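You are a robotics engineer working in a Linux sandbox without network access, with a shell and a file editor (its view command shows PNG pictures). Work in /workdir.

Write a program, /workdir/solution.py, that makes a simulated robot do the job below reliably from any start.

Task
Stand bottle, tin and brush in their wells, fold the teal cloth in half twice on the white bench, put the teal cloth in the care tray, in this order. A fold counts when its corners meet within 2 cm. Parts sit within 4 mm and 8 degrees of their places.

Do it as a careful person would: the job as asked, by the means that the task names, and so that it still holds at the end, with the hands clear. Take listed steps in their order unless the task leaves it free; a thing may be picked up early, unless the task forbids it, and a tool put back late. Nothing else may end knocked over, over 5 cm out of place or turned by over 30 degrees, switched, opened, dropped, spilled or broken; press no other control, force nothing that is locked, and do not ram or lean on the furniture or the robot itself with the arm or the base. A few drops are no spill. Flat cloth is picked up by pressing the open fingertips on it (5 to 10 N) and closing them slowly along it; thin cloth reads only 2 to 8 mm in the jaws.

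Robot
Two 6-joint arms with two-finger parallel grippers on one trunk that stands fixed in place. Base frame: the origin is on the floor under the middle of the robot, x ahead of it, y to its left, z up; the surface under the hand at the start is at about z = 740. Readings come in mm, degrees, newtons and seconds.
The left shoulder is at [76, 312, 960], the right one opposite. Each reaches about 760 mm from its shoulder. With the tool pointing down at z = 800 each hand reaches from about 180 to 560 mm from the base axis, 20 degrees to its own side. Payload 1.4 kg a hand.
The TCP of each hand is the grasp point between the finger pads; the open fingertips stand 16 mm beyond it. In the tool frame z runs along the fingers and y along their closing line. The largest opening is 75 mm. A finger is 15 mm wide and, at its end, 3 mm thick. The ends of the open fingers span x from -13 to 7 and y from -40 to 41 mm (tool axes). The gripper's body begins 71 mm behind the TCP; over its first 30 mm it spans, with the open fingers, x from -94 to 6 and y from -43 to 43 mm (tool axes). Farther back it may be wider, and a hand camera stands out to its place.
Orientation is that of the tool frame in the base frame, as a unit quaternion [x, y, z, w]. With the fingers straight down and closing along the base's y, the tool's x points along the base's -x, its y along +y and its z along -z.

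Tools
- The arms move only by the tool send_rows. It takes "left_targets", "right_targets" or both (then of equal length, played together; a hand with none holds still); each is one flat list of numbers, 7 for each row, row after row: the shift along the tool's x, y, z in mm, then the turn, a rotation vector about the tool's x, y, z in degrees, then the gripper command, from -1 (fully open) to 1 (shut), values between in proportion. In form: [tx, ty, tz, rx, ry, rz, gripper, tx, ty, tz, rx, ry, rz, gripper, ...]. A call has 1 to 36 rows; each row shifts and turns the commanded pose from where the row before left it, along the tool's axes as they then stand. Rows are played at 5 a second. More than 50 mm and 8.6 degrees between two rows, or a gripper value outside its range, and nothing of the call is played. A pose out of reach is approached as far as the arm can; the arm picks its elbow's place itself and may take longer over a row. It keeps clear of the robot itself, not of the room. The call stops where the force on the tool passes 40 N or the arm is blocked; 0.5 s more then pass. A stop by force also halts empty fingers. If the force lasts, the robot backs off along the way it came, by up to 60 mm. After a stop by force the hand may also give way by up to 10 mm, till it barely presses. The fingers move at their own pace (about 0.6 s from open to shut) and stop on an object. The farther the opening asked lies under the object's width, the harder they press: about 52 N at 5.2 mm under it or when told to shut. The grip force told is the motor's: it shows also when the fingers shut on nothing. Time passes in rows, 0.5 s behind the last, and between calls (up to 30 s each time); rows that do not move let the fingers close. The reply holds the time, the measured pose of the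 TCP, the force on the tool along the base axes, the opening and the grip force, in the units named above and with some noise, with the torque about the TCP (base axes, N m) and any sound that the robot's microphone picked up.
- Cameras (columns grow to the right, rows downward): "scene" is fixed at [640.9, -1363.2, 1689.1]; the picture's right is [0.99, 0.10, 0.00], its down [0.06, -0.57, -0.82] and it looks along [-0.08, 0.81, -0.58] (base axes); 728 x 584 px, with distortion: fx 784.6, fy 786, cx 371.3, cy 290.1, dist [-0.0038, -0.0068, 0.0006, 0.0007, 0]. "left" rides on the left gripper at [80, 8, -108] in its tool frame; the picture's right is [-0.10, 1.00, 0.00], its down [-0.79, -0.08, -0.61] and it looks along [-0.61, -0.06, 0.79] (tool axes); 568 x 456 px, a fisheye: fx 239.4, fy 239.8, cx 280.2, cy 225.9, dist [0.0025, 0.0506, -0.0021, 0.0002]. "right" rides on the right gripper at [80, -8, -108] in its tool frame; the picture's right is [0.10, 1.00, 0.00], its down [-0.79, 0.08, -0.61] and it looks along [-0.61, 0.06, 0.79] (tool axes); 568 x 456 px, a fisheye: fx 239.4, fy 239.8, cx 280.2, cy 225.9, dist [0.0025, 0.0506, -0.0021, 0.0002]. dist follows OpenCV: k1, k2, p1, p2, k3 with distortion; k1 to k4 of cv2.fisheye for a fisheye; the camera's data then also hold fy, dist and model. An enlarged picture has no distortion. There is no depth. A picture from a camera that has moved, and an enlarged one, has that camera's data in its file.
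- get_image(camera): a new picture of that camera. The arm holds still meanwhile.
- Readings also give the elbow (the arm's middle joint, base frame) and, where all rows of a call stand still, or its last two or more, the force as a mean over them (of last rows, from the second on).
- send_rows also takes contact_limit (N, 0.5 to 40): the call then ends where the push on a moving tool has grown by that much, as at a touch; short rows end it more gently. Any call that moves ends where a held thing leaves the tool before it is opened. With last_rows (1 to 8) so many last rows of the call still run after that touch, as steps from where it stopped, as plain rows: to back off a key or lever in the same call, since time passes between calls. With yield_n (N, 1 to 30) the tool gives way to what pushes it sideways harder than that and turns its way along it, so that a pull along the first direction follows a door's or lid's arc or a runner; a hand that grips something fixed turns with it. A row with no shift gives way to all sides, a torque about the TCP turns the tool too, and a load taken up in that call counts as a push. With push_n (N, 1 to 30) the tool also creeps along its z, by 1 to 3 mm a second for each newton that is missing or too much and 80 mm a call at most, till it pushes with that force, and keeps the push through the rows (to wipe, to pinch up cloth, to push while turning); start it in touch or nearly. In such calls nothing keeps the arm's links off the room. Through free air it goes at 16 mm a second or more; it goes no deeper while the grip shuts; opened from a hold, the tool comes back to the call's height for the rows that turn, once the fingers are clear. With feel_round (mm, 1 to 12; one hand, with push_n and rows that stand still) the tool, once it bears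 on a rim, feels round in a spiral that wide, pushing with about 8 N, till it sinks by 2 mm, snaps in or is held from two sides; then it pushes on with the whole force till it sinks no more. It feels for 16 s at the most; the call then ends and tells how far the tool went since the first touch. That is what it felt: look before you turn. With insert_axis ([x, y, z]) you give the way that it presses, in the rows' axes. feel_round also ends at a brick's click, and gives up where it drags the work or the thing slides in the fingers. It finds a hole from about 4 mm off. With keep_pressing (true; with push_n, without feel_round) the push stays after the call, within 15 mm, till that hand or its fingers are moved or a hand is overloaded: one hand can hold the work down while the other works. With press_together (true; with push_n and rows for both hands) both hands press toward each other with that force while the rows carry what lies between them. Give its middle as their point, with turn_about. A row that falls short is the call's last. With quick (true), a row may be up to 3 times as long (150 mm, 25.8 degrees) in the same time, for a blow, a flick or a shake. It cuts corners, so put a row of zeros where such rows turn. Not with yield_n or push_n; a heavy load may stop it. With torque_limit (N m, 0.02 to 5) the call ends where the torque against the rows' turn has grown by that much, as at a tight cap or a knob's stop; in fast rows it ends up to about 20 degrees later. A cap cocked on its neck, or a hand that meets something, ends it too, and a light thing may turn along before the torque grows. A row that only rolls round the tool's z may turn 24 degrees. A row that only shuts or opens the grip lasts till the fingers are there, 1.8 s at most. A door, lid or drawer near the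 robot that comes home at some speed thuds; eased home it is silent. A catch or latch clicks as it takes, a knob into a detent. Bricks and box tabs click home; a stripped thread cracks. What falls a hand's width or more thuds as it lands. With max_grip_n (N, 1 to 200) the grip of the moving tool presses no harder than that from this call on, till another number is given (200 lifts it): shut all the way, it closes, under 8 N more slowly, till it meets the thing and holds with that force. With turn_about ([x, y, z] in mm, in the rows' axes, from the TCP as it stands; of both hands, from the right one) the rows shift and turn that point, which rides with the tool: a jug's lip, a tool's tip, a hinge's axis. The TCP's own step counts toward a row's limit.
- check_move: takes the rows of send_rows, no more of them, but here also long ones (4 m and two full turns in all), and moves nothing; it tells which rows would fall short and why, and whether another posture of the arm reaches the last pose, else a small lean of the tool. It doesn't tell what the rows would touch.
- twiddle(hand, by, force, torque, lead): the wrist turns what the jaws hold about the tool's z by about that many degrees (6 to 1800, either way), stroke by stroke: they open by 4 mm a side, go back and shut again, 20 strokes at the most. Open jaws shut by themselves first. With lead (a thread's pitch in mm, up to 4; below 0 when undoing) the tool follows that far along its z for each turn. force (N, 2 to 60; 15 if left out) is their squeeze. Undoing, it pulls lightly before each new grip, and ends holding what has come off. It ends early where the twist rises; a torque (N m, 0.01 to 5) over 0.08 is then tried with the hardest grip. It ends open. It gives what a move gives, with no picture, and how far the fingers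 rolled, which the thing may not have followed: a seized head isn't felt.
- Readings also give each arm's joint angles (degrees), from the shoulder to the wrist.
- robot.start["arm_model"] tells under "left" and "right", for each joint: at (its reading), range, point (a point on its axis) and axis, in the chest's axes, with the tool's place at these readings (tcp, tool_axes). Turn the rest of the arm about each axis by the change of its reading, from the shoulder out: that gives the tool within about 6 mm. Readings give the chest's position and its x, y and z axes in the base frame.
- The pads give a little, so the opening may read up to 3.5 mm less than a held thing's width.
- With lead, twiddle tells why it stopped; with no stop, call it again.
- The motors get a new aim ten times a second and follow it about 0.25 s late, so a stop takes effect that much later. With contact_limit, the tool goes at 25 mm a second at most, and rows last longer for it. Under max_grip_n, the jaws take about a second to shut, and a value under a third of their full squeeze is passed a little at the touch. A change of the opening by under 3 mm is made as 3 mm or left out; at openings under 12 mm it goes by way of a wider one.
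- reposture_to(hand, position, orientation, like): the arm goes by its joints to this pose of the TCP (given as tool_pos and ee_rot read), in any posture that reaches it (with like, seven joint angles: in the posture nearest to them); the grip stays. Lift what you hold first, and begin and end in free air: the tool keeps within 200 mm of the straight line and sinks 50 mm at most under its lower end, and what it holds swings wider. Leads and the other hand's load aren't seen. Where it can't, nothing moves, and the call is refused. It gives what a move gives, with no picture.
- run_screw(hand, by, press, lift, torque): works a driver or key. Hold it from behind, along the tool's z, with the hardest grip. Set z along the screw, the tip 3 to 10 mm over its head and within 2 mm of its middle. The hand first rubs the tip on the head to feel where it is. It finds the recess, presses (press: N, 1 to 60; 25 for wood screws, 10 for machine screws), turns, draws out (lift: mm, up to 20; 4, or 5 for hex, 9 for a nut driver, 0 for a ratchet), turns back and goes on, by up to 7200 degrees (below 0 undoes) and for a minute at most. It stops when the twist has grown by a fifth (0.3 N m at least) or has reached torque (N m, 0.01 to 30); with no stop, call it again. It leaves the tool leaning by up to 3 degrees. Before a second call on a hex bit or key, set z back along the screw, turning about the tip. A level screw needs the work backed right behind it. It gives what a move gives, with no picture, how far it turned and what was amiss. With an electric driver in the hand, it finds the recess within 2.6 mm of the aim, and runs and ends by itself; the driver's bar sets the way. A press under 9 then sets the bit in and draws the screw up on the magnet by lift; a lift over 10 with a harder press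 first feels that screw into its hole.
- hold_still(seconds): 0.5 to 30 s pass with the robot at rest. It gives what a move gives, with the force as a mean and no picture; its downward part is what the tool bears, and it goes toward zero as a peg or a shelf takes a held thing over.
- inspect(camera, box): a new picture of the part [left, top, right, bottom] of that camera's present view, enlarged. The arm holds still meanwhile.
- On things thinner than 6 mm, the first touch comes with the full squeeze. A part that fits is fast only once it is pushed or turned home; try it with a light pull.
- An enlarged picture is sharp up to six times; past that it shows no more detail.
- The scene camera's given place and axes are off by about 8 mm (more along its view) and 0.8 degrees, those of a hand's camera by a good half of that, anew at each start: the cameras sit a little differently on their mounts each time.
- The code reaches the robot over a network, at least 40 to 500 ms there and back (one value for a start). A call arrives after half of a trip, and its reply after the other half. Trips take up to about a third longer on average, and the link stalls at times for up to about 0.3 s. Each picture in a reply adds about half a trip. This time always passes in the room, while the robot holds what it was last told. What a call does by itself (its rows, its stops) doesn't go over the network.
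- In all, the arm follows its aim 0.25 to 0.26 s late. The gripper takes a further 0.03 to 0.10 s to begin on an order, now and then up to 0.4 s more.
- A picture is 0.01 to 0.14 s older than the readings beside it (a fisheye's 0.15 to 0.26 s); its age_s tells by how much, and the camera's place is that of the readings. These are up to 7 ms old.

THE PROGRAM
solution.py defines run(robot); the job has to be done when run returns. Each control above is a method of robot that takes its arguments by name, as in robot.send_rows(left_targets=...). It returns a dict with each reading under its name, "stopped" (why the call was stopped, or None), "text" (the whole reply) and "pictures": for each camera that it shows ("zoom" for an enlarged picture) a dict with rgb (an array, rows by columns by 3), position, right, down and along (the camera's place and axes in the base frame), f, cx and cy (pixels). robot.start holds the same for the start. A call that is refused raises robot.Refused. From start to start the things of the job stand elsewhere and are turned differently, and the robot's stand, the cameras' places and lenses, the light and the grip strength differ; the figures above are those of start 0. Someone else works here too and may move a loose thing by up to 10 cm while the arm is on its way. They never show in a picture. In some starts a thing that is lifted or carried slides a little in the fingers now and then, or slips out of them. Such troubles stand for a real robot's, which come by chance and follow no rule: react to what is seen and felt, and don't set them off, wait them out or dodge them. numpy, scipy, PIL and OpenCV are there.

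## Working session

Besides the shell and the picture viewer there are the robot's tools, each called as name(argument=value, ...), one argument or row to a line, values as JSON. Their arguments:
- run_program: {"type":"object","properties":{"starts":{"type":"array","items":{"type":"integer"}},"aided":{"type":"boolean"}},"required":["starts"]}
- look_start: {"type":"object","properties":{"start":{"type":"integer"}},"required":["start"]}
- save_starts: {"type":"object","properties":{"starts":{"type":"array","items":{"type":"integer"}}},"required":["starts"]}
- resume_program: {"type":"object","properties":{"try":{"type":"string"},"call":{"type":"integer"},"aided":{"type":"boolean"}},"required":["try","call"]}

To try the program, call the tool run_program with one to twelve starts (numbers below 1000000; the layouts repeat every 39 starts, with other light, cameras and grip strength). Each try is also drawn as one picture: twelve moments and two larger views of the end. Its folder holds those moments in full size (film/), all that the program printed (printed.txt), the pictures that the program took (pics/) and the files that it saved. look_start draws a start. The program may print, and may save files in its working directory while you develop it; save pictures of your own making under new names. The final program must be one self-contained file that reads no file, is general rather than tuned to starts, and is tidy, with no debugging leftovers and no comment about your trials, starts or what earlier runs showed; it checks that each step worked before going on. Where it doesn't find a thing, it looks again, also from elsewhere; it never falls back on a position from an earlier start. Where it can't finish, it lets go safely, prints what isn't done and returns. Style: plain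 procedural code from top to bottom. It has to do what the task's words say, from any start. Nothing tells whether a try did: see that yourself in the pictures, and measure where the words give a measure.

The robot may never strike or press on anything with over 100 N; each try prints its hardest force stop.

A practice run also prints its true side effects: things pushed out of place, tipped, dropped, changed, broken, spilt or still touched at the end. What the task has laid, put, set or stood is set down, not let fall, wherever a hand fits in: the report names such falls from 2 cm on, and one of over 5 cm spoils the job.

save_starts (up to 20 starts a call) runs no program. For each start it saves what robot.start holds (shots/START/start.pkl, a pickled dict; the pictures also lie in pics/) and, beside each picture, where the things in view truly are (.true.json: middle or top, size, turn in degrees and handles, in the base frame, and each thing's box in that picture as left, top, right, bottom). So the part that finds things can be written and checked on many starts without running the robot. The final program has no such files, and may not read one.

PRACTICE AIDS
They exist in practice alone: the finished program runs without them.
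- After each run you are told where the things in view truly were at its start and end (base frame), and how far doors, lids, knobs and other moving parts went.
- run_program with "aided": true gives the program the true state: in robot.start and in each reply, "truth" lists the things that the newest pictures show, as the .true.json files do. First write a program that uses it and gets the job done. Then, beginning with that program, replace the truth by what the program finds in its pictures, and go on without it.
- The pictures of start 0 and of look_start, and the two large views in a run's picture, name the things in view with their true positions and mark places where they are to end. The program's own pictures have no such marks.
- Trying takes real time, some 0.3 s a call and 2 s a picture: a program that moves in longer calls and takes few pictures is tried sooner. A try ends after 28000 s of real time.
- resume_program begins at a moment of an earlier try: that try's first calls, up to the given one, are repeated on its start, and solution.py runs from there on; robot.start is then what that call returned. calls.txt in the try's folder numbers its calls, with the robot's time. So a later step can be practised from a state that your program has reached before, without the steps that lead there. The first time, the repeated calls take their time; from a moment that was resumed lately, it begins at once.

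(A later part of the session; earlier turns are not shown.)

```bash
cd /workdir; cat src/e_plan.py src/e_things.py
```

```text
# ---------------------------------------------------------------- planning round the things on the bench

# Each thing as upright blocks with round corners: half length, half width, corner radius, bottom and top.
BLOCKS = {'bottle': [(20, 20, 20, 0, 92), (12, 12, 12, 92, 114)], 'tin': [(24, 24, 24, 0, 32)], 'brush': [(40, 15.5, 4, 0, 36)]}
THICKNESS = {'bottle': 40.0, 'tin': 48.0, 'brush': 31.0}
TIP_HEIGHTS = {'bottle': (50.0, 62.0), 'tin': (19.5,), 'brush': (20.0,)}
BACK_OFF = {'bottle': 72.0, 'tin': 45.0, 'brush': 45.0}
SAFE = BENCH + 175.0
WRIST_MOTOR = np.array([[ahead, across, down] for ahead in (42, 67, 92) for across in (-29, 0, 29) for down in (29, 0)], float)


def outside(points, pose, block):
    """How far points lie outside a block that stands at pose."""
    hx, hy, r, bottom, top = block
    p = (points - pose[0]) @ pose[1]
    q = np.abs(p[..., :2]) - [hx - r, hy - r]
    d = np.stack([norm(np.maximum(q, 0)) + np.minimum(q.max(-1), 0) - r, np.maximum(bottom - p[..., 2], p[..., 2] - top)], -1)
    return norm(np.maximum(d, 0)) + np.minimum(d.max(-1), 0)


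def hand_points(side, opening):
    """Points on the fingers and in the camera's view of them, and points on the rest of the hand, in the tool frame."""
    key = (side, round(opening))
    if key not in S.setdefault('clouds', {}):
        fingers = [np.linspace(f[a], f[b], 5) for f in finger_points(opening)
                   for a, b in ((0, 4), (1, 5), (2, 6), (3, 7), (4, 8), (5, 9), (6, 10), (7, 11), (9, 11), (5, 11))]
        body = [[x, y, z] for x in np.linspace(-94, 7, 7) for y in np.linspace(-44, 44, 7) for z in (-62, -82, -101)]
        motor = [[-44 + 32 * np.cos(a), 32 * np.sin(a), z] for a in np.arange(0, 6.2, 0.785) for z in (-120, -145, -170, -195)]
        camera = [[x, 8 * SIGN[side] + y, z] for x in (20, 45, 62, 80, 98) for y in (-20, 0, 20) for z in (-128, -110, -92 if x > 50 else -105)]
        view = [np.linspace([80, 0, -108], [10, y, 10], 7) for y in (-12, 12)]
        S['clouds'][key] = np.concatenate(fingers + view), np.array(body + motor + camera)
    return S['clouds'][key]


def thing_points(name):
    return np.concatenate([rounded_box(hx, hy, r, 10.0)[0] + z * UP for hx, hy, r, bottom, top in BLOCKS[name]
                           for z in np.linspace(bottom, top, 2 + int((top - bottom) / 20))])


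def points_at(name, pose):
    return thing_points(name) @ pose[1].T + pose[0]


def free_space(points, spare=(), tray=True):
    """How far points keep off the things and the tray."""
    gaps = [outside(points, pose, block).min() for name, pose in S['things'].items() if name not in spare for block in BLOCKS[name]]
    if tray:
        gaps.append(outside(points, (at(S['tray'], BENCH), rotv([0, 0, S['tray'][2]])), (*TRAY_HALF, 12, 0, 24)).min())
    return min(gaps, default=99.0)


def wrist_points(side, pose):
    """Points on the motor that stands out ahead of the hand's pivot."""
    wrist, pivot = links(side, joints_for(side, *pose)[0])[2:]
    down, across = unit(pivot - wrist), along(heading(pivot - arm_base(side)) + 90)
    return pivot + WRIST_MOTOR @ [np.cross(down, across), across, down]


def clearance(side, pose, opening, target=None):
    """How far the hand keeps off everything; its fingers may be at the target and low over bench and tray."""
    fingers, rest = (points @ pose[1].T + pose[0] for points in hand_points(side, opening))
    rest = np.r_[rest, wrist_points(side, pose)]
    return min(free_space(fingers, [target], tray=False), free_space(rest), rest[:, 2].min() - BENCH)


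def backed(pose, by):
    return pose[0] - by * pose[1][:, 2], pose[1]


def raised(pose, by):
    return pose[0] + by * UP, pose[1]


def within(pose, other):
    """The other pose as seen from pose."""
    return (other[0] - pose[0]) @ pose[1], pose[1].T @ other[1]


def onto(pose, local):
    return pose[0] + pose[1] @ local[0], pose[1] @ local[1]


def hand_for(place, held):
    """The pose of the hand that puts the held thing at place."""
    R = place[1] @ held[1].T
    return place[0] - R @ held[0], R


def standing(p, yaw=0.0):
    return np.asarray(p, float), rotv([0, 0, yaw])


def upright(place):
    return place[1][2, 2] > 0.7


def middle_of(name, place):
    return place[0] + place[1][:, 2] * BLOCKS[name][-1][4] / 2


def grip_on(name, place, yaw, pitch, height):
    """The hand's pose with the lowest corners of its fingers at this height on a standing thing, or low on one that lies."""
    R = tool(yaw, pitch)
    drop = max(-(R @ [6, 0, 16])[2], -(R @ [-9, 0, 16])[2])
    tips = place[0] + place[1][:, 2] * height - (0 if upright(place) else THICKNESS[name] / 2 - 9) * UP
    return tips + drop * UP - at(R @ [0, 0, 9], 0), R


def worth(side, name, pose, opening, lift):
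    """How good a pose at a thing is, with its ways in and out; below zero it will not do."""
    other_hand = arm_base(SIDES[side == 'left']) + [225, 0, 0]
    room = min(room_at(side, pose), room_at(side, raised(pose, lift)), norm((pose[0] - other_hand)[:2]) - 200)
    if room < 0:
        return room - 50
    ways = [backed(pose, BACK_OFF[name] * k) for k in (0, 0.5, 1)]
    room = min(room, room_at(side, ways[-1]))
    gap = min(clearance(side, way, opening, name) for way in ways)
    spin = abs(joints_for(side, *pose)[0][5])
    return min(room, gap - 3, 0) * 10 + min(room, 14) * 0.7 + min(gap, 16) - 0.025 * spin if min(room, gap - 3) >= 0 else min(room, gap - 3)


def long_axis(name, place):
    """The level axis across which a thing has to be gripped, or None."""
    return place[1][:, 2] if not upright(place) else place[1][:, 0] if name == 'brush' else None


def yaws_for(side, name, place):
    if long_axis(name, place) is None:
        return heading(place[0] - arm_base(side)) + np.arange(-105.0, 106.0, 15.0)
    return heading(long_axis(name, place)) + np.array([0, 180.0])


def places_for(side, name, goal, held):
    """The poses in which the held thing may be set at goal, with the hand's for each."""
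    if name == 'brush' and goal[1] is not None:
        radial = along(heading(goal[0] - arm_base(side)) + 90)
        turns = [rotv(-radial * lean) @ rotv([0, 0, turn]) @ goal[1] for turn in (0, 180) for lean in (0, 2, 4, 6, 9, 12, 16, 20, 24)]
        places = [(goal[0] + np.abs(R[2, :2]) @ [36, 13] * UP, R) for R in turns]
    else:
        places = [standing(goal[0], yaw) for yaw in range(0, 360, 10)]
    return [(place, hand_for(place, held)) for place in places]


def best_place(side, name, goal, held, lift):
    """The best of those poses: its worth, the thing's and the hand's."""
    rated = []
    for place, pose in places_for(side, name, goal, held):
        value, lean = worth(side, name, pose, THICKNESS[name] + 14, lift), np.degrees(np.arccos(min(place[1][2, 2], 1.0)))
        if side == 'left' and name == 'brush' and value >= 0:
            value = min(value, max(worth('right', name, grip_on(name, place, yaw, 5, 20), 57, 15) for yaw in yaws_for('right', name, place)))
        rated.append((value if value < 0 else max(value - 1.5 * lean, 0.1 - lean / 300), place, pose))
    return max(rated, key=lambda r: r[0])


def best_grip(side, name, goals, lift):
    """The grip on a thing that best serves to set it at one of the goals: its worth, the hand's pose and that goal."""
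    place, best = S['things'][name], (-np.inf, None, None)
    for height in TIP_HEIGHTS[name]:
        for pitch in sorted(range(-30, 71, 5), key=lambda a: abs(a - 15)):
            cost = 0.06 * abs(pitch - 15) + 0.2 * (height - TIP_HEIGHTS[name][0])
            grips = [grip_on(name, place, yaw, pitch, height) for yaw in yaws_for(side, name, place)]
            value, grip = max(((worth(side, name, g, THICKNESS[name] + 26, 18), g) for g in grips), key=lambda r: r[0])
            for goal in goals:
                if value - cost * (value > 0) <= best[0]:
                    break
                both = min(value, best_place(side, name, goal, within(grip, place), lift)[0])
                both = both if both < 0 else max(both - cost, 0.0)
                if both > best[0]:
                    best = both, grip, goal
    return best


def handover_spots():
    """Places well inside the cloth that lie about as near to one arm as to the other."""
    outline = S['corners'][:, :2].astype(np.float32)
    grid = [p for p in level_grid(S['corners'].mean(0), (180, 180), 15.0).reshape(-1, 3)
            if cv2.pointPolygonTest(outline, tuple(p[:2]), True) > 55 and free_space(p[None] + 10 * UP) > 70]
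    return [(min(grid, key=lambda p: sum((norm((p - arm_base(s))[:2]) - r) ** 2 for s, r in zip(SIDES, radii))), None)
            for radii in ((450, 430), (540, 430))] if grid else []


def way_gap(side, poses, opening, name=None, held=None):
    """The least clearance and the least room of the joints along straight lines through poses."""
    gap = room = 99.0
    for a, b in zip(poses, poses[1:]):
        for pose in straight(a, b, int(row_count(a, b, 15.0, 8.0)) + 1):
            gap, room = min(gap, clearance(side, pose, opening, name)), min(room, room_at(side, pose))
            if held is not None:
                points = points_at(name, onto(pose, held))
                gap = min(gap, free_space(points, [name]), points[:, 2].min() - BENCH)
    return gap, room


def carry_way(side, name, held, start, end, sag):
    """The lowest free way for a held thing between two poses of the hand, raised by the sag of the loaded arm."""
    across = np.cross(UP, unit(at(end[0] - start[0], 0)))
    best = (-np.inf, None)
    shapes = [(rise, bow, late) for rise in (0, 20, 40, 70, 110) for bow in (0, -50, 50, -100, 100, -150, 150) for late in ((5, 3, 1, 0) if rise == 0 else (0,))]
    for rise, bow, late in sorted(shapes, key=lambda w: w[0] + 0.15 * abs(w[1]) - w[2]):
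        low = min(start[0][2], end[0][2])
        level = max(low + rise, end[0][2])
        way = [(at(start[0], max(start[0][2], low + rise)), start[1])]
        for k, (p, R) in enumerate(straight(start, end, 8), 1):
            z = way[0][0][2] + (level - way[0][0][2]) * np.clip((k - late) / 2, 0, 1)
            way.append((at(p + across * bow * np.sin(np.pi * k / 8), z), R))
        way = [leaned(side, raised(pose, sag), 1.0, 24) for pose in way + [end]]
        gap = way_gap(side, [raised(pose, -sag) for pose in way], THICKNESS[name], name, held)[0]
        room = min(room_at(side, pose) for pose in way)
        value = min(gap - min(9.0, way_gap(side, [end, end], THICKNESS[name], name, held)[0] - 1), room)
        if value > best[0]:
            best = value, way
        if value >= 0:
            break
    return best[1]


def over(side, pose):
    """The pose at a height where nothing is in the way, drawn toward the arm's base as far as its reach asks."""
    if pose[0][2] >= SAFE:
        return pose
    home = unit(at(arm_base(side) - pose[0], 0)) * np.sign(norm((arm_base(side) - pose[0])[:2]) - 330)
    for back in range(0, 120, 10):
        high = leaned(side, (at(pose[0] + home * back, SAFE), pose[1]), 4.0, 14)
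        if room_at(side, high) >= 4:
            break
    return high


def go_to(robot, goals):
    """Takes empty hands to poses, over the things where the straight way is not free."""
    ways = {}
    for s, pose in goals.items():
        here = true_pose(s, S['aim'][s])
        gap, room = way_gap(s, [here, pose], width(s)) if row_count(here, pose, 130.0, 50.0) < 1 else (0, 0)
        ways[s] = [pose] if gap > 8 and room > 0 else [over(s, here), over(s, pose), pose]
    return travel(robot, ways)


# ---------------------------------------------------------------- bottle, tin, brush and their wells in pictures

def lathe(profile):
    return np.array([r * along(a) + z * UP for r, z in profile for a in range(0, 360, 6)])


def brush_back(hx=40.0, hy=15.4, bottom=16.3, top=36.0, r=5.3):
    ball = [np.cos(np.radians(e)) * along(a) + np.sin(np.radians(e)) * UP for a in range(0, 360, 15) for e in range(-90, 91, 15)]
    middles = [[sx * (hx - r), sy * (hy - r), z] for sx in (-1, 1) for sy in (-1, 1) for z in (bottom + r, top - r)]
    return (np.array(middles)[:, None] + r * np.array(ball)).reshape(-1, 3)


def share(c, i, j):
    return (c[..., i] - c[..., j]) / (c[..., i] + c[..., j] + 0.06)


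def lid_shade(c):
    return np.sqrt(np.maximum(share(c, 0, 1), 0.0) + 0.03)


def wood_shade(c):
    return np.maximum(share(c, 0, 2), 0.0)


def cap_shade(c):
    return 0.5 * share(c, 1, 0) - 0.6 * np.sqrt(c[..., 2])


def body_shade(c):
    return np.sqrt(c[..., 0])


# The parts of each thing that stand out: their points, what rises toward their inside, and up to which height their outline shows.
PARTS = {'bottle': [(lathe([(11.8, 96.1), (11.8, 112.7), (10.5, 114.0)]), cap_shade, 200),
                    (lathe([(19.3, 0.0), (20.3, 1.0), (20.3, 72.0)]), body_shade, 71)],
         'tin': [(lathe([(22.0, 32.0)]), lid_shade, 200), (lathe([(23.2, 0.7), (23.2, 20.0)]), body_shade, 19)],
         'brush': [(brush_back(), wood_shade, 200)]}


def is_green(c):
    return (share(c, 1, 0) > 0.1) & (share(c, 1, 2) > 0.0)


def is_pale(c):
    return (np.abs(share(c, 0, 1)) < 0.09) & (np.abs(share(c, 1, 2)) < 0.09) & (c[..., 1] > 0.4)


def is_red(c):
    return (share(c, 0, 1) > 0.1) & (share(c, 0, 1) > 1.6 * share(c, 1, 2))


def is_wood(c):
    return (share(c, 1, 2) > 0.09) & (share(c, 0, 1) > 0.05) & (share(c, 0, 1) < 1.6 * share(c, 1, 2))


def is_plain(c):
    return share(c, 0, 2) < 0.1


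def hoops(rings, hx=0.0, hy=0.0):
    """Points and normals on rings (radius, height, slope of the normal) round a level rectangle."""
    points, normals = [], []
    for r, z, slope in rings:
        ring, inward = rounded_box(hx + r, hy + r, r, max(r / 2.5, hx / 4))
        points.append(ring + z * UP)
        normals.append(np.sin(np.radians(slope)) * UP - np.cos(np.radians(slope)) * inward)
    return np.concatenate(points), np.concatenate(normals)


# The patches of colour on and round each thing: points, normals, colour, and the share of them that has it.
PATCHES = {'bottle': [(*hoops([(7, 114, 90), (11.8, 100, 0), (11.8, 109, 0)]), is_green, 1.0),
                      (*hoops([(19, 79, 25), (16.5, 85, 35)]), is_pale, 1.0),
                      (*hoops([(20.3, 65, 0)]), is_green, 0.4), (*hoops([(20, 6, 0), (20, 20, 0)]), is_pale, 0.9)],
           'tin': [(*hoops([(11, 32, 90), (19, 32, 90)]), is_red, 1.0), (*hoops([(32, 32, 90)]), is_plain, 0.8)],
           'brush': [(*hoops([(2, 36, 90), (9, 36, 90), (15, 22, 0), (15, 30, 0)], 25), is_wood, 1.0),
                     (*hoops([(42, 30, 90)], 25), is_plain, 0.8)]}


def rests(name, toppled):
    """The ways in which a thing may rest: its foot from the point under its middle, and its axes."""
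    if not toppled:
        return [standing(np.zeros(3), yaw) for yaw in (range(0, 180, 10) if name == 'brush' else [0])]
    turns = [rotv([0, 0, yaw]) @ rotv([90, 0, 0]) for yaw in range(0, 360, 10)]
    return [(THICKNESS[name] / 2 * UP - R[:, 2] * BLOCKS[name][-1][4] / 2, R) for R in turns]


def spot_thing(cam, name, places, toppled=False):
    """The pose at one of these places that best explains the colours of a picture, and how well (0 to 1)."""
    masks = [test(colours(cam)).astype(np.float32) for _, _, test, _ in PATCHES[name]]
    hidden = hand_mask(cam) if 'hand' in cam else np.zeros(masks[0].shape, np.uint8)
    best = None, 0.0
    for foot, R in rests(name, toppled):
        uv = project(cam, places + foot + R @ PATCHES[name][0][0].mean(0))
        keep = in_view(cam, uv)
        keep[keep] = masks[0][uv[keep, 1].astype(int), uv[keep, 0].astype(int)] > 0
        feet = places[keep][:30000] + foot
        score = np.ones(len(feet))
        for (points, normals, _, enough), mask in zip(PATCHES[name], masks):
            if len(feet):
                world = feet[:, None] + points @ R.T
                uv = project(cam, world)
                faced = np.sum(unit(cam['position'] - world) * (normals @ R.T), 2) > 0.25
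                shown = faced & in_view(cam, uv) & (sample(hidden, uv) == 0)
                part = ((sample(mask, uv) * shown).sum(1) + 0.5 * enough) / (0.6 * shown.sum(1) + 0.4 * faced.sum(1) + 0.5)
                score *= 0.97 * np.minimum(part / enough, 1.0) + 0.03 * part
                feet, score = feet[score > 0.25], score[score > 0.25]
        if len(feet) and score.max() > best[1]:
            peak = (score > score.max() - 0.02) & (norm(feet - feet[np.argmax(score)]) < 10)
            best = (feet[peak].mean(0), R), score.max()
    return best


def silhouette(cam, pose, points, count=90):
    """Points on the outline of a convex part, in its own frame, with their pixels and inward normals."""
    uv = project(cam, points @ pose[1].T + pose[0])
    hull = cv2.convexHull(uv.astype(np.float32), returnPoints=False)[:, 0]
    hull = np.r_[hull, hull[0]]
    run = np.r_[0, np.cumsum(norm(np.diff(uv[hull], axis=0)))]
    marks = np.linspace(0, run[-1], count, endpoint=False)
    local = np.stack([np.interp(marks, run, points[hull, i]) for i in range(3)], -1)
    uv = project(cam, local @ pose[1].T + pose[0])
    t = unit(np.roll(uv, -1, 0) - np.roll(uv, 1, 0))
    n = np.stack([-t[:, 1], t[:, 0]], -1)
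    return local, uv, n * np.sign(np.sum((uv.mean(0) - uv) * n))


def shifted(pose, x, axes, pivot):
    """The pose shifted by x[:3] and turned about pivot by x[3:], both along axes."""
    turn = rotv(axes @ x[3:])
    return pivot + turn @ (pose[0] - pivot) + axes @ x[:3], turn @ pose[1]


def fit_edges(cam, pose, edges, spread, axes, pivot, reaches):
    """Fits a pose to what edges finds. Gives it and the share of the edges in view that agree."""
    scale = cam['f'] / norm(pivot - cam['position'])
    x, agree = np.zeros(6), 0.0

    def misfit(x):
        p, R = shifted(pose, x, axes, pivot)
        return np.r_[np.sum((project(cam, local @ R.T + p) - hits) * n, 1) / blur, 2 * x / spread]
    for reach in reaches:
        local, hits, n, sought = edges(shifted(pose, x, axes, pivot), max(reach * scale, 1.5))
        if len(local) < 15:
            return pose, 0.0
        blur = max(0.5, reach * scale / 4)
        fit = least_squares(misfit, x, loss=robust(len(local)), x_scale=spread, max_nfev=20)
        x, agree = fit.x, np.sum(np.abs(fit.fun[:-6]) < 2) / sought
    return shifted(pose, x, axes, pivot), agree


def robust(count):
    """A loss that forgives outliers among the first residuals, but not among the rest."""
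    def loss(z):
        out = np.array([np.log1p(z), 1 / (1 + z), -1 / (1 + z) ** 2])
        out[:, count:] = z[count:], np.ones(len(z) - count), np.zeros(len(z) - count)
        return out
    return loss


def fit_thing(cam, name, pose, spread, axes=np.eye(3), pivot=None, reaches=(5, 3, 1.5, 0.8), sunk=-1.0):
    """Fits a thing's pose to its outline, of which what lies under sunk is hidden. Gives it and the share that agrees."""
    shades = [shade(colours(cam)) for _, shade, _ in PARTS[name]]

    def edges(pose, reach):
        found, sought = [], 0
        for (points, shade, top), image in zip(PARTS[name], shades):
            local, uv, n = silhouette(cam, pose, points)
            hits, rise = steepest(cam, image, uv, n, reach, either=shade is body_shade)
            shown = (local[:, 2] < top) & (local[:, 2] > sunk) & in_view(cam, uv) & ~behind_hand(cam, uv)
            ok = shown & (rise > 0.014)
            found.append((local[ok], hits[ok], n[ok]))
            sought += shown.sum()
        return (*(np.concatenate(column) for column in zip(*found)), max(sought, 45))
    pivot = pose[0] + 0.5 * BLOCKS[name][-1][4] * pose[1][:, 2] if pivot is None else pivot
    return fit_edges(cam, pose, edges, np.asarray(spread, float), axes, pivot, reaches)


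def well_of(name):
    """The pose of a thing that stands in its well."""
    return standing(in_tray(S['tray'], [*WELLS[name][:2], 4.0]), S['tray'][2] + 90)


def covers(cam, name, pose):
    """The part of a picture that a thing at pose covers."""
    mask = np.zeros(cam['rgb'].shape[:2], np.uint8)
    uv = project(cam, (thing_points(name) * [1.06, 1.06, 1.02] - 0.5 * UP) @ pose[1].T + pose[0])
    return cv2.fillConvexPoly(mask, cv2.convexHull(np.round(uv).astype(np.int32)), 1)


def rim_of(name):
    """Points on both edges of a well's rim, in the tray's frame, and the directions in which the rim lies from them."""
    x, y, z, hx, hy, r = WELLS[name]
    rim, inward = rounded_box(hx, hy, r, 2.5)
    return np.r_[rim, rim + (1.7 if name == 'brush' else 2.55) * inward] + [x, y, z], np.r_[inward, -inward]


def tray_ridges():
    """The same for all the light ridges of the tray."""
    wall, inward = rounded_box(TRAY_HALF[0] - 5, TRAY_HALF[1] - 5, 7.0, 2.5)
    divider = np.array([[77.5, y, 24.0] for y in np.arange(-104, 105, 2.5)])
    parts = [rim_of(name) for name in WELLS] + [(wall + 23.5 * UP, -inward), (divider, np.tile([-1.0, 0, 0], (len(divider), 1)))]
    return [np.concatenate(column) for column in zip(*parts)]


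def fit_well(cam, name, hidden, guess, span):
    """The pose of a well within span of guess, from the light ridge of its rim, and the share of the rim that agrees."""
    light = np.log(cv2.GaussianBlur(colours(cam).mean(2), (0, 0), 0.8) + 0.03)
    hidden, well = hidden | hand_mask(cam), well_of(name)

    def shows(uv):
        return in_view(cam, uv) & (sample(hidden, uv) == 0)
    points, toward = tray_ridges()
    near = (norm(points[:, :2] - WELLS[name][:2]) < 62) & shows(project(cam, in_tray(S['tray'], points)))
    if near.sum() < 30:
        return well, 0.0
    shifts = np.concatenate([level_grid(guess - well[0] + z * UP, (span, span), 0.6).reshape(-1, 1, 3) for z in (-2.0, 0.0, 2.0)])
    on, off = (project(cam, in_tray(S['tray'], points[near] + d * toward[near]) + shifts) for d in (0.9, -0.9))
    shown = shows(on) & shows(off)
    rises = np.tanh(3 * (sample(light, on) - sample(light, off))) * shown
    score, shifts = rises.sum(1) / (shown.sum(1) + 0.2 * near.sum()), shifts[:, 0]
    points, toward = rim_of(name)
    local, toward = (in_tray(S['tray'], points) - well[0]) @ well[1], toward @ rotv([0, 0, 90])

    def edges(pose, reach):
        points = local @ pose[1].T + pose[0]
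        hits, n, rise = edge_search(cam, light, points, np.cross(toward, UP) @ pose[1].T, toward @ pose[1].T, reach)
        shown = shows(project(cam, points))
        ok = shown & (rise > 0.008)
        return local[ok], hits[ok], n[ok], max(shown.sum(), 50)
    fits, sight_line = [], unit(well[0] - cam['position'])
    for _ in range(5 if span > 5 else 2):
        shift = shifts[np.argmax(score)]
        fits.append(fit_edges(cam, (well[0] + shift, well[1]), edges, np.array([4, 4, 3, 0.7, 0.7, 2.0]), np.eye(3),
                              well[0] + local.mean(0)[2] * UP, (1.5, 1.0, 0.6)))
        score[norm(np.cross(shifts - shift, sight_line)) < 2.2] = -np.inf
    return max(fits, key=lambda f: f[1])
```

```bash
cd /workdir; cat src/e_wells.py src/g_run.py src/y_dev.py
```

```text
# ---------------------------------------------------------------- standing the things in their wells

# How far a thing may be from where it is thought to be: on a level top, anyhow, and in the fingers.
ON_LEVEL = np.array([6, 6, 1.5, 1.5, 1.5, 8])
ANYHOW = np.array([10, 10, 8, 10, 10, 10])
IN_HAND = np.array([5, 1, 5, 1.5, 8, 1.5])
WIDE = (12, 7, 4, 2, 1)


def zoom_on(robot, camera, points, margin):
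    return close_up(robot, camera, np.concatenate([points + margin * d for d in np.r_[np.eye(3), -np.eye(3)]]))


def refit(robot, camera, name, pose):
    """The pose of a thing that lies free near pose, fitted in an enlarged picture; None where it is not there."""
    cam = zoom_on(robot, camera, points_at(name, pose), 14.0)
    sunk = WELLS[name][2] if norm(pose[0] - well_of(name)[0]) < 10 else -1.0
    found, agree = fit_thing(cam, name, pose, ON_LEVEL, reaches=WIDE[1:], sunk=sunk)
    if agree < 0.75:
        other, better = fit_thing(cam, name, pose, ANYHOW, reaches=WIDE, sunk=sunk)
        if better > max(agree + 0.15, 0.7):
            found, agree = other, better
    log_fit('free', name, found, [agree])  #DEV
    return found if agree > 0.55 else None


def search(robot, camera, name, places):
    """Looks for a thing at these places in a new picture. Gives its pose or None."""
    cam = picture(robot, camera)
    for toppled in (False, True) if name == 'bottle' else (False,):
        left = places
        for _ in range(3):
            guess, score = spot_thing(cam, name, left, toppled)
            log('spot', name, camera, toppled, None if guess is None else guess[0], score)  #DEV
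            if score < 0.55:
                break
            found = refit(robot, camera, name, guess)
            if found:
                return found
            left = left[norm(left - at(middle_of(name, guess), BENCH)) > 30]
    return None


def find_thing(robot, name):
    """Looks for a thing all over the bench, with the scene camera and then from the hands. Gives whether it found it."""
    views = [('scene', None)] + [(s, leaned(s, (at(arm_base(s) + r * along(a * SIGN[s]), BENCH + 205), tool(a * SIGN[s] + turn))))
                                 for s in SIDES for r, a, turn in ((260, 0, 0), (400, 10, 0), (400, -25, 40), (300, -50, 0))]
    for camera, pose in views:
        park(robot, [s for s in SIDES if s != camera])
        if pose:
            travel(robot, {camera: pose})
            wait(robot, [camera])
        found = search(robot, camera, name, bench_points((480, 720), 3.0))
        if found:
            S['things'][name] = found
            return True
    S['things'].pop(name, None)
    return False


def look_again(robot, side, name):
    """Looks from a hand for a thing at or round its last place. Gives whether it found it."""
    pose = S['things'][name]
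    picture(robot, side)
    found = refit(robot, side, name, pose) or search(robot, side, name, level_grid(at(pose[0], BENCH), (140, 140), 2.5).reshape(-1, 3))
    S['things'][name] = found or pose
    return found is not None


def shift_with(grip, name, old, new):
    """The hand's pose after a thing has turned out to lie at new instead of old."""
    axes = long_axis(name, old), long_axis(name, new)
    turn = rotv([0, 0, 0 if axes[0] is None or axes[1] is None else wrap(heading(axes[1]) - heading(axes[0]), 180)])
    return middle_of(name, new) + turn @ (grip[0] - middle_of(name, old)), turn @ grip[1]


def holds(side):
    return width(side) > 8 and squeeze(side) > 15


def seen_in_hand(robot, side, name, held):
    """The pose of a held thing in the hand, which it may have slid or turned in."""
    hand = where(side)
    pose, pads = onto(hand, held), hand[0] + 8 * hand[1][:, 2]
    cam = zoom_on(robot, side, points_at(name, pose), 8.0)
    fits = [fit_thing(cam, name, pose, IN_HAND, hand[1], pads)]
    if fits[0][1] < 0.7:
        drops = range(0, 70, 10) if name == 'bottle' else (0, 8)
        cam = zoom_on(robot, side, np.r_[points_at(name, pose), points_at(name, raised(pose, -drops[-1]))], 18.0)
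        guesses = [shifted(raised(pose, -drop), np.array([0, 0, 0, 0, turn, 0.0]), hand[1], pads) for drop in drops for turn in (0, -14, 14)]
        fits += [fit_thing(cam, name, guess, 2 * IN_HAND, hand[1], pads, WIDE) for guess in guesses]
    pose, agree = max(fits, key=lambda f: f[1])
    log_fit('held', name, pose, [fits[0][1], agree], within(held, within(hand, pose)))  #DEV
    return within(hand, pose) if agree > 0.5 else held


def back_off(robot, side, name):
    take_up([side], 0.5)
    move(robot, {side: leaned(side, backed(where(side), BACK_OFF[name]), 0.0, 12)}, step=12)


def pick(robot, side, name, grip):
    """Takes hold of a thing, looking at it on the way there. Gives its pose in the hand, or None."""
    planned, aim = S['things'][name], grip
    set_grip(robot, [side], 75)
    for stage in ('over', 'before', 'at'):
        before = backed(aim, BACK_OFF[name])
        if stage == 'at':
            found = not any(correct(robot, {side: backed(aim, by)}, step=12.0) for by in (14.0, 1.0))
            found = found and refit(robot, side, name, S['things'][name])
            S['things'][name] = found or S['things'][name]
        else:
            go_to(robot, {side: over(side, before) if stage == 'over' else before})
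            wait(robot, [side])
            found = look_again(robot, side, name) or stage == 'over'
        last, aim = aim, shift_with(grip, name, planned, S['things'][name])
        if not found or row_count(last, aim, 12.0, 8.0) > 1 or upright(planned) != upright(S['things'][name]):
            return back_off(robot, side, name) if stage == 'at' else None
    settle(robot, {side: aim}, 1.3, 2)
    held = within(where(side), found)
    set_grip(robot, [side], 0)
    if not holds(side):
        wait(robot, [side], 2)
    if not holds(side) or abs(width(side) - THICKNESS[name]) > 7:
        set_grip(robot, [side], 75, 2)
        return back_off(robot, side, name)
    return held[0] - [0, middle_of(name, held)[1], 0], held[1]


def sag_of(side):
    return max((S['aim'][side][0] - reading(side)[0])[2], 0.0)


def hoist(robot, side, name, held):
    """Lifts a held thing just clear of the bench, or of the tray where that is under it. Gives the hand's pose there."""
    points = points_at(name, onto(where(side), held))
    at_tray = outside(points, standing(at(S['tray'], BENCH), S['tray'][2]), (*TRAY_HALF, 12, 0, 999)).min() < 12
    pose = raised(where(side), max(BENCH + (36 if at_tray else 21) - points[:, 2].min(), 0.0))
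    for _ in range(3):
        if where(side)[0][2] < pose[0][2] - 4 and holds(side):
            move(robot, {side: leaned(side, raised(pose, sag_of(side)), 1.0, 24)}, step=8)
    return pose


def bring(robot, side, name, held, goal, lift):
    """Carries a held thing to lift over goal. Gives its pose in the hand, or None where it is lost, and whether it got there."""
    for _ in range(4):
        start = hoist(robot, side, name, held)
        if not holds(side):
            break
        held = seen_in_hand(robot, side, name, held)
        if points_at(name, onto(where(side), held))[:, 2].min() < BENCH + 9:
            continue
        value, _, pose = best_place(side, name, goal, held, lift)
        if value < -8 and goal[1] is not None:
            break
        end = raised(pose, lift)
        if not move(robot, {side: carry_way(side, name, held, start, end, sag_of(side))}, step=22):
            correct(robot, {side: leaned(side, end, 3.0, 10)})
        if not holds(side):
            break
        picture(robot, side)
        held = seen_in_hand(robot, side, name, held)
        if norm(onto(where(side), held)[0] - goal[0] - lift * UP) < 16:
            return held, True
    if not holds(side):
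        S['things'][name] = standing(at(onto(where(side), held)[0], BENCH), heading(onto(where(side), held)[1][:, 0]))
    return held if holds(side) else None, False


def lower(robot, side, pose, heights):
    """Lets a loaded hand down onto pose by steps, righting it on the way. Gives how far over pose it came to rest."""
    for height in heights:
        correct(robot, {side: raised(pose, height)}, step=6.0)
    nudge(robot, {side: -(where(side)[0][2] - pose[0][2] + 3) * UP}, step=3.5)
    return where(side)[0][2] - pose[0][2]


def release(robot, side, name):
    """Lets what the thing stands on bear the load, opens and draws back."""
    here, there = S['aim'][side], raised(reading(side), -1.5)
    rows = straight(here, there, 1 + int(row_count(here, there, 5.0, 2.0)))
    play(robot, {side: [(*pose, S['grip'][side]) for pose in rows]})
    set_grip(robot, [side], THICKNESS[name] + 14, 2)
    back_off(robot, side, name)


def set_down(robot, side, name, held, goal):
    """Stands a held thing at a free place, or straight under the hand where it can't get there. Gives whether it stands."""
    held, there = bring(robot, side, name, held, goal, 21)
    if held:
        pose = best_place(side, name, goal, held, 21)[2]
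        if not there:
            pose = raised(where(side), BENCH - points_at(name, onto(where(side), held))[:, 2].min())
        lower(robot, side, pose, (10, 4))
        foot, axes = onto(where(side), held)
        S['things'][name] = standing(at(foot, CLOTH_LEVEL), heading(axes[:, 0]))
        release(robot, side, name)
    return held is not None


def offset_from(cam, place, pose):
    """How far pose lies beside place, once it is slid along the line of sight to the level of place."""
    line = pose[0] - cam['position']
    return pose[0] - place[0] - line * (pose[0][2] - place[0][2]) / line[2]


def seen_well(robot, side, name, held, guess, span):
    """The pose of the well under a held thing with the picture that shows it; None where it is not there."""
    cam = zoom_on(robot, side, np.r_[around(guess, 36, 20), points_at(name, (guess, well_of(name)[1]))[::3]], 9.0)
    well, agree = fit_well(cam, name, covers(cam, name, onto(where(side), held)), guess, span)
    log_fit('well', name, well, [agree], within(well_of(name), well))  #DEV
    return (standing(well[0], heading(well[1][:, 0])) if agree > 0.6 else None), cam


def nearest_place(side, name, goal, held, lift):
    return min(places_for(side, name, goal, held), key=lambda option: row_count(where(side), raised(option[1], lift), 10.0, 1.0))


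def centre_brush(robot, side, held, well):
    """Slides the brush, whose bristles have play in their well, to the middle of it."""
    for _ in range(3):
        held = seen_in_hand(robot, side, 'brush', held)
        seen, cam = seen_well(robot, side, 'brush', held, well[0], 3.0)
        if not seen or not holds(side):
            break
        off = offset_from(cam, nearest_place(side, 'brush', seen, held, 0)[0], onto(where(side), held))
        log('centre', off)  #DEV
        if not 1.3 < norm(off) < 9:
            break
        settle(robot, {side: (where(side)[0] - off + 0.5 * UP, where(side)[1])}, 0.7, 3)


def seat(robot, name, held):
    """Stands the thing in the right hand in its well, else on the cloth. Gives whether it has set it down."""
    side, depth = 'right', WELLS[name][2] - 4
    for attempt in range(4):
        held, there = bring(robot, side, name, held, well_of(name), 34)
        well = seen_well(robot, side, name, held, well_of(name)[0], 9.0)[0] if there else None
        if not well:
            break
        pose = nearest_place(side, name, well, held, 34)[1]
        pose = pose[0] + min(attempt, 1) * 1.5 * along(120 * attempt), pose[1]
        short = lower(robot, side, pose, (26, depth + 5, depth + 1.5))
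        if 3 < short < depth - 4:
            nudge(robot, {side: -8 * UP}, step=2.0)
        log('short', short, where(side)[0] - pose[0])  #DEV
        if holds(side) and short < depth - 4:
            if name == 'brush':
                centre_brush(robot, side, held, well)
            release(robot, side, name)
            S['things'][name] = well
            if look_again(robot, side, name):
                off = offset_from(S[side + '_view'], well, S['things'][name])
                log('seated?', off, S['things'][name][0][2] - well[0][2], vec_of(within(well, S['things'][name])[1]))  #DEV
                if norm(off) < 7 and S['things'][name][1][2, 2] > np.cos(np.radians(6)):
                    S['things'][name] = well_of(name)
                    S['seated'].append(name)
            return True
    return held is not None and set_down(robot, side, name, held, handover_spots()[0])


def stand_in_well(robot, name):
    """Takes a thing to its well, by way of the cloth where the right hand can't do it alone. Gives whether it is there."""
    known = handed = False
    for _ in range(12):
        if not known and not find_thing(robot, name):
            break
        side = 'right'
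        value, grip, goal = best_grip(side, name, [well_of(name)], 34)
        if value < (-8 if handed else 2):
            options = [(*best_grip(s, name, handover_spots(), 21), s) for s in SIDES]
            value, grip, goal, side = max(options, key=lambda option: option[0])
        log('PLAN', name, side, value, S['things'][name][0], goal[0])  #DEV
        if value < -12:
            break
        park(robot, [s for s in SIDES if s != side])
        planned = S['things'][name]
        held = pick(robot, side, name, grip)
        if not held:
            known, handed = norm(S['things'][name][0] - planned[0]) > 5, False
            continue
        known = handed = seat(robot, name, held) if goal[1] is not None else set_down(robot, side, name, held, goal)
        if name in S['seated']:
            return True
        if not known:
            set_grip(robot, [side], 75)
            go_to(robot, {side: over(side, where(side))})
            known = look_again(robot, side, name)
        if goal[1] is not None:
            find_tray(robot)
    return False


# ---------------------------------------------------------------- the job

STEPS = ['stand the bottle in its well', 'stand the tin in its well', 'stand the brush in its well',
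         'fold the cloth in half', 'fold it in half again', 'put it in the tray']


def do_job(robot):
    """Does the steps in their order as far as they work, and strikes those that did from the list."""
    if not get_bearings(robot):
        return
    for name in WELLS:
        find_thing(robot, name)
    for name in WELLS:
        if not stand_in_well(robot, name):
            return
        log('DONE', name, S['last']['t'])  #DEV
        del S['to do'][0]
    log_cloth('surveyed')  #DEV
    del S['to do'][:fold_and_stow(robot)]


def let_go(robot):
    """Lowers whatever the hands still hold till it bears on something, opens them and takes them out of the way."""
    for side in SIDES:
        if squeeze(side) > 15 and width(side) > 0.5:
            take_up([side])
            nudge(robot, {side: min(BENCH + 8 - fingertips(side)[2], -1.0) * UP}, contact_limit=15)
            set_grip(robot, [side], 75, 2)
            move(robot, {side: leaned(side, backed(where(side), 70), 0.0, 12)}, step=12)
    park(robot, SIDES)


def run(robot):
    begin(robot)
    S['to do'] = list(STEPS)
    try:
        do_job(robot)
    except robot.Refused as refusal:
        print('A call was refused:', refusal)
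    let_go(robot)
    print('Not done: ' + '; '.join(S['to do']) if S['to do'] else 'The job is done.')


# ---- dev helpers
import time, pickle
DEV = {'log': open('log.txt', 'w'), 'pics': [], 'snaps': [], 't0': time.time()}
np.set_printoptions(suppress=True, precision=1, linewidth=200)


def log(*a):
    print(*a, file=DEV['log'], flush=True)


def say(*a):
    print(*a); log(*a)


def note(reply):
    if 'left_tool_pos' in reply:
        S['last'] = reply
    if 'truth' in reply:
        DEV['truth'] = reply['truth']
    DEV['calls'] = DEV.get('calls', -1) + 1
    return reply


def log_play(paths, options):
    r = S['last']
    for s in paths:
        p, R = reading(s)
        log(f"  #{DEV['calls']} t{r['t']} {s[0]} n{len(paths[s])} p{where(s)[0]} d{p - S['aim'][s][0]} dR{vec_of(R @ S['aim'][s][1].T)} F{force(s)} w{width(s)} g{r[s + '_grasp_force']}", options or '', r['stopped'] or '')
    extra = [l for l in r['text'].split('\n') if not l.startswith(('left_', 'right_', 'chest', 't:', 'right joints', 'left joints', 'stopped'))]
    extra = [l for l in extra if not l.startswith('stops so far')]
    if extra: log('     TEXT', extra)


def log_picture(name, cam):
    DEV['pics'].append((DEV['calls'], name, {k: v for k, v in cam.items() if k != 'rgb'}, {t['name'] + ('_top' if 'top' in t else ''): t for t in DEV.get('truth', [])}))
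    log(f"  #{DEV['calls']} picture {name}", 'zoom' if 'model' not in cam else '')


def log_learn(cam, righted, seen):
    side = cam['side']
    if seen:
        log('  learn', side, 'before', seen[0] - cam['position'], vec_of(seen[1].T @ axes_of(cam)), 'after', seen[0] - righted['position'], vec_of(seen[1].T @ axes_of(righted)), 'tips', len(S['tips'][side]), S['errors'][side])
    else:
        log('  learn', side, 'nothing')


def truth(name, key='centre'):
    for t in DEV.get('truth', []):
        if name in t['name'] and key in t:
            return t


def snap(robot, centre, half):
    DEV['snaps'].append(close_up(robot, 'scene', around(np.array(centre, float), half))['rgb'])


def hand_snap(robot, side):
    DEV['snaps'].append(picture(robot, side)['rgb'])


def tip_snap(robot, side):
    DEV['snaps'].append(picture(robot, side, [184, 130, 384, 290])['rgb'])


def sheet(cols=5, w=340, name='sheet.png'):
    ims = []
    for i in DEV['snaps']:
        k = min(w / i.shape[1], w * .8 / i.shape[0]); im = np.zeros((int(w * .8), w, 3), np.uint8)
        j = cv2.resize(i[:, :, ::-1], (int(i.shape[1] * k), int(i.shape[0] * k)), interpolation=cv2.INTER_AREA)
        im[:j.shape[0], :j.shape[1]] = j[:im.shape[0], :im.shape[1]]; cv2.putText(im, str(len(ims)), (4, 18), 0, .6, (0, 0, 255), 2); ims.append(im)
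    while len(ims) % cols: ims.append(ims[0] * 0)
    if ims: cv2.imwrite(name, np.vstack([np.hstack(ims[i:i + cols]) for i in range(0, len(ims), cols)]))


def true_corners(tag='', out=None):
    t = truth('cloth')
    if not t: return None
    c = np.array(t['own_corners'])
    (out or log)(tag, 'CLOTH', c.astype(int).tolist(), 'top', t['top_z'], 'open', t['lies_open'], 'd03 %.0f d12 %.0f d01 %.0f d23 %.0f d02 %.0f d13 %.0f' % tuple(norm(c[i] - c[j]) for i, j in ((0, 3), (1, 2), (0, 1), (2, 3), (0, 2), (1, 3))))
    return c


def plain_state():
    return {k: v for k, v in S.items() if k != 'last'}


def finish_dev():
    sheet()
    pickle.dump({'pics': DEV['pics'], 'S': plain_state()}, open('dev.pkl', 'wb'))
    log('real time', time.time() - DEV['t0'])


NAMES = {'bottle': 'polish bottle', 'tin': 'wax tin', 'brush': 'upholstery brush'}


def log_fit(kind, name, pose, agree, change=None):
    t = truth(NAMES[name]) if kind != 'well' else None
    mid = pose[0] + pose[1][:, 2] * BLOCKS[name][-1][4] / 2
    DEV['pics'][-1][2]['tag'] = (kind, name, pose)
    log('  FIT', kind, name, np.round(agree, 2).tolist(), 'foot', pose[0], 'tilt', np.degrees(pose[1][:2, 2]), '' if change is None else f'change {change[0]} {vec_of(change[1])}',
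        '' if not t else f"true {t['centre']} tilt {t['tilt']} err {mid - t['centre']}")


def log_cloth(tag, *more):
    t = truth('cloth')
    cams = [m for m in more if isinstance(m, dict) and 'rgb' in m]
    more = [m for m in more if not (isinstance(m, dict) and 'rgb' in m)]
    if cams: DEV['snaps'].append(cams[0]['rgb'])
    if tag == 'measured': more += [S['corners'][:, :2].astype(int).tolist(), side_lengths(S['corners'])]
    log(tag, *more)
    if t:
        c = np.array(t['own_corners'], float)
        if 'T' not in DEV:
            m = S['corners'][:, :2]; a = c[:, :2] - c[:, :2].mean(0); b = m - m.mean(0)
            ang = np.degrees(np.arctan2(np.sum(a[:, 0] * b[:, 1] - a[:, 1] * b[:, 0]), np.sum(a * b)))
            DEV['T'] = (rotv([0, 0, ang]), at(c.mean(0), 0), at(m.mean(0), 0))
        R, a, b = DEV['T']; c = (c - a) @ R.T + b
        log('   TRUE', np.round(c).astype(int).tolist(), 'top', t['top_z'], 'open', t['lies_open'], 'd03 %.0f d12 %.0f d01 %.0f d23 %.0f d02 %.0f d13 %.0f' % tuple(norm(c[i] - c[j]) for i, j in ((0, 3), (1, 2), (0, 1), (2, 3), (0, 2), (1, 3))))


def dev_grips(robot, sides):
    for s in sides:
        DEV['snaps'].append(picture(robot, s, [150, 110, 410, 320])['rgb'])


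def dev_top(robot, side, middle, yaw):
    set_grip(robot, [side], 75)
    carry(robot, {side: [(at(middle, BENCH + 110) - 10 * along(yaw), yaw)]})
    wait(robot, [side])
    cam = picture(robot, side)
    grid = level_grid(np.zeros(3), (130, 130), 0.8)[::-1, ::-1].transpose(1, 0, 2) @ rotv([0, 0, yaw]).T + at(middle, BENCH + 8) - 26 * along(yaw + 90)
    im = sample(cam['rgb'], project(cam, grid)).copy()
    im[::25, ::25] = 255, 0, 0
    DEV['snaps'].append(im)


def dev_rel(robot, tag, centre=None, half=150):
    t = truth('cloth')
    snap(robot, centre if centre is not None else np.array(t['centre'], float), half)
    t = truth('cloth')
    if t:
        c = np.array(t['own_corners'], float)
        say(tag, 'c3', c[3].astype(int).tolist(), str((c[:3] - c[3]).astype(int).tolist()).replace(', ', ','), 'max %.0f' % norm(c[:, None] - c[None]).max())


def resumed(robot):
    import os, re
    n = int(re.search(r'start(\d+)', os.getcwd()).group(1))
    begin(robot)
    S.update(SAVED[n])
    for camera in ('scene', *SIDES): picture(robot, camera)
    DEV['T'] = (np.eye(3), np.zeros(3), np.zeros(3))
    return n
```

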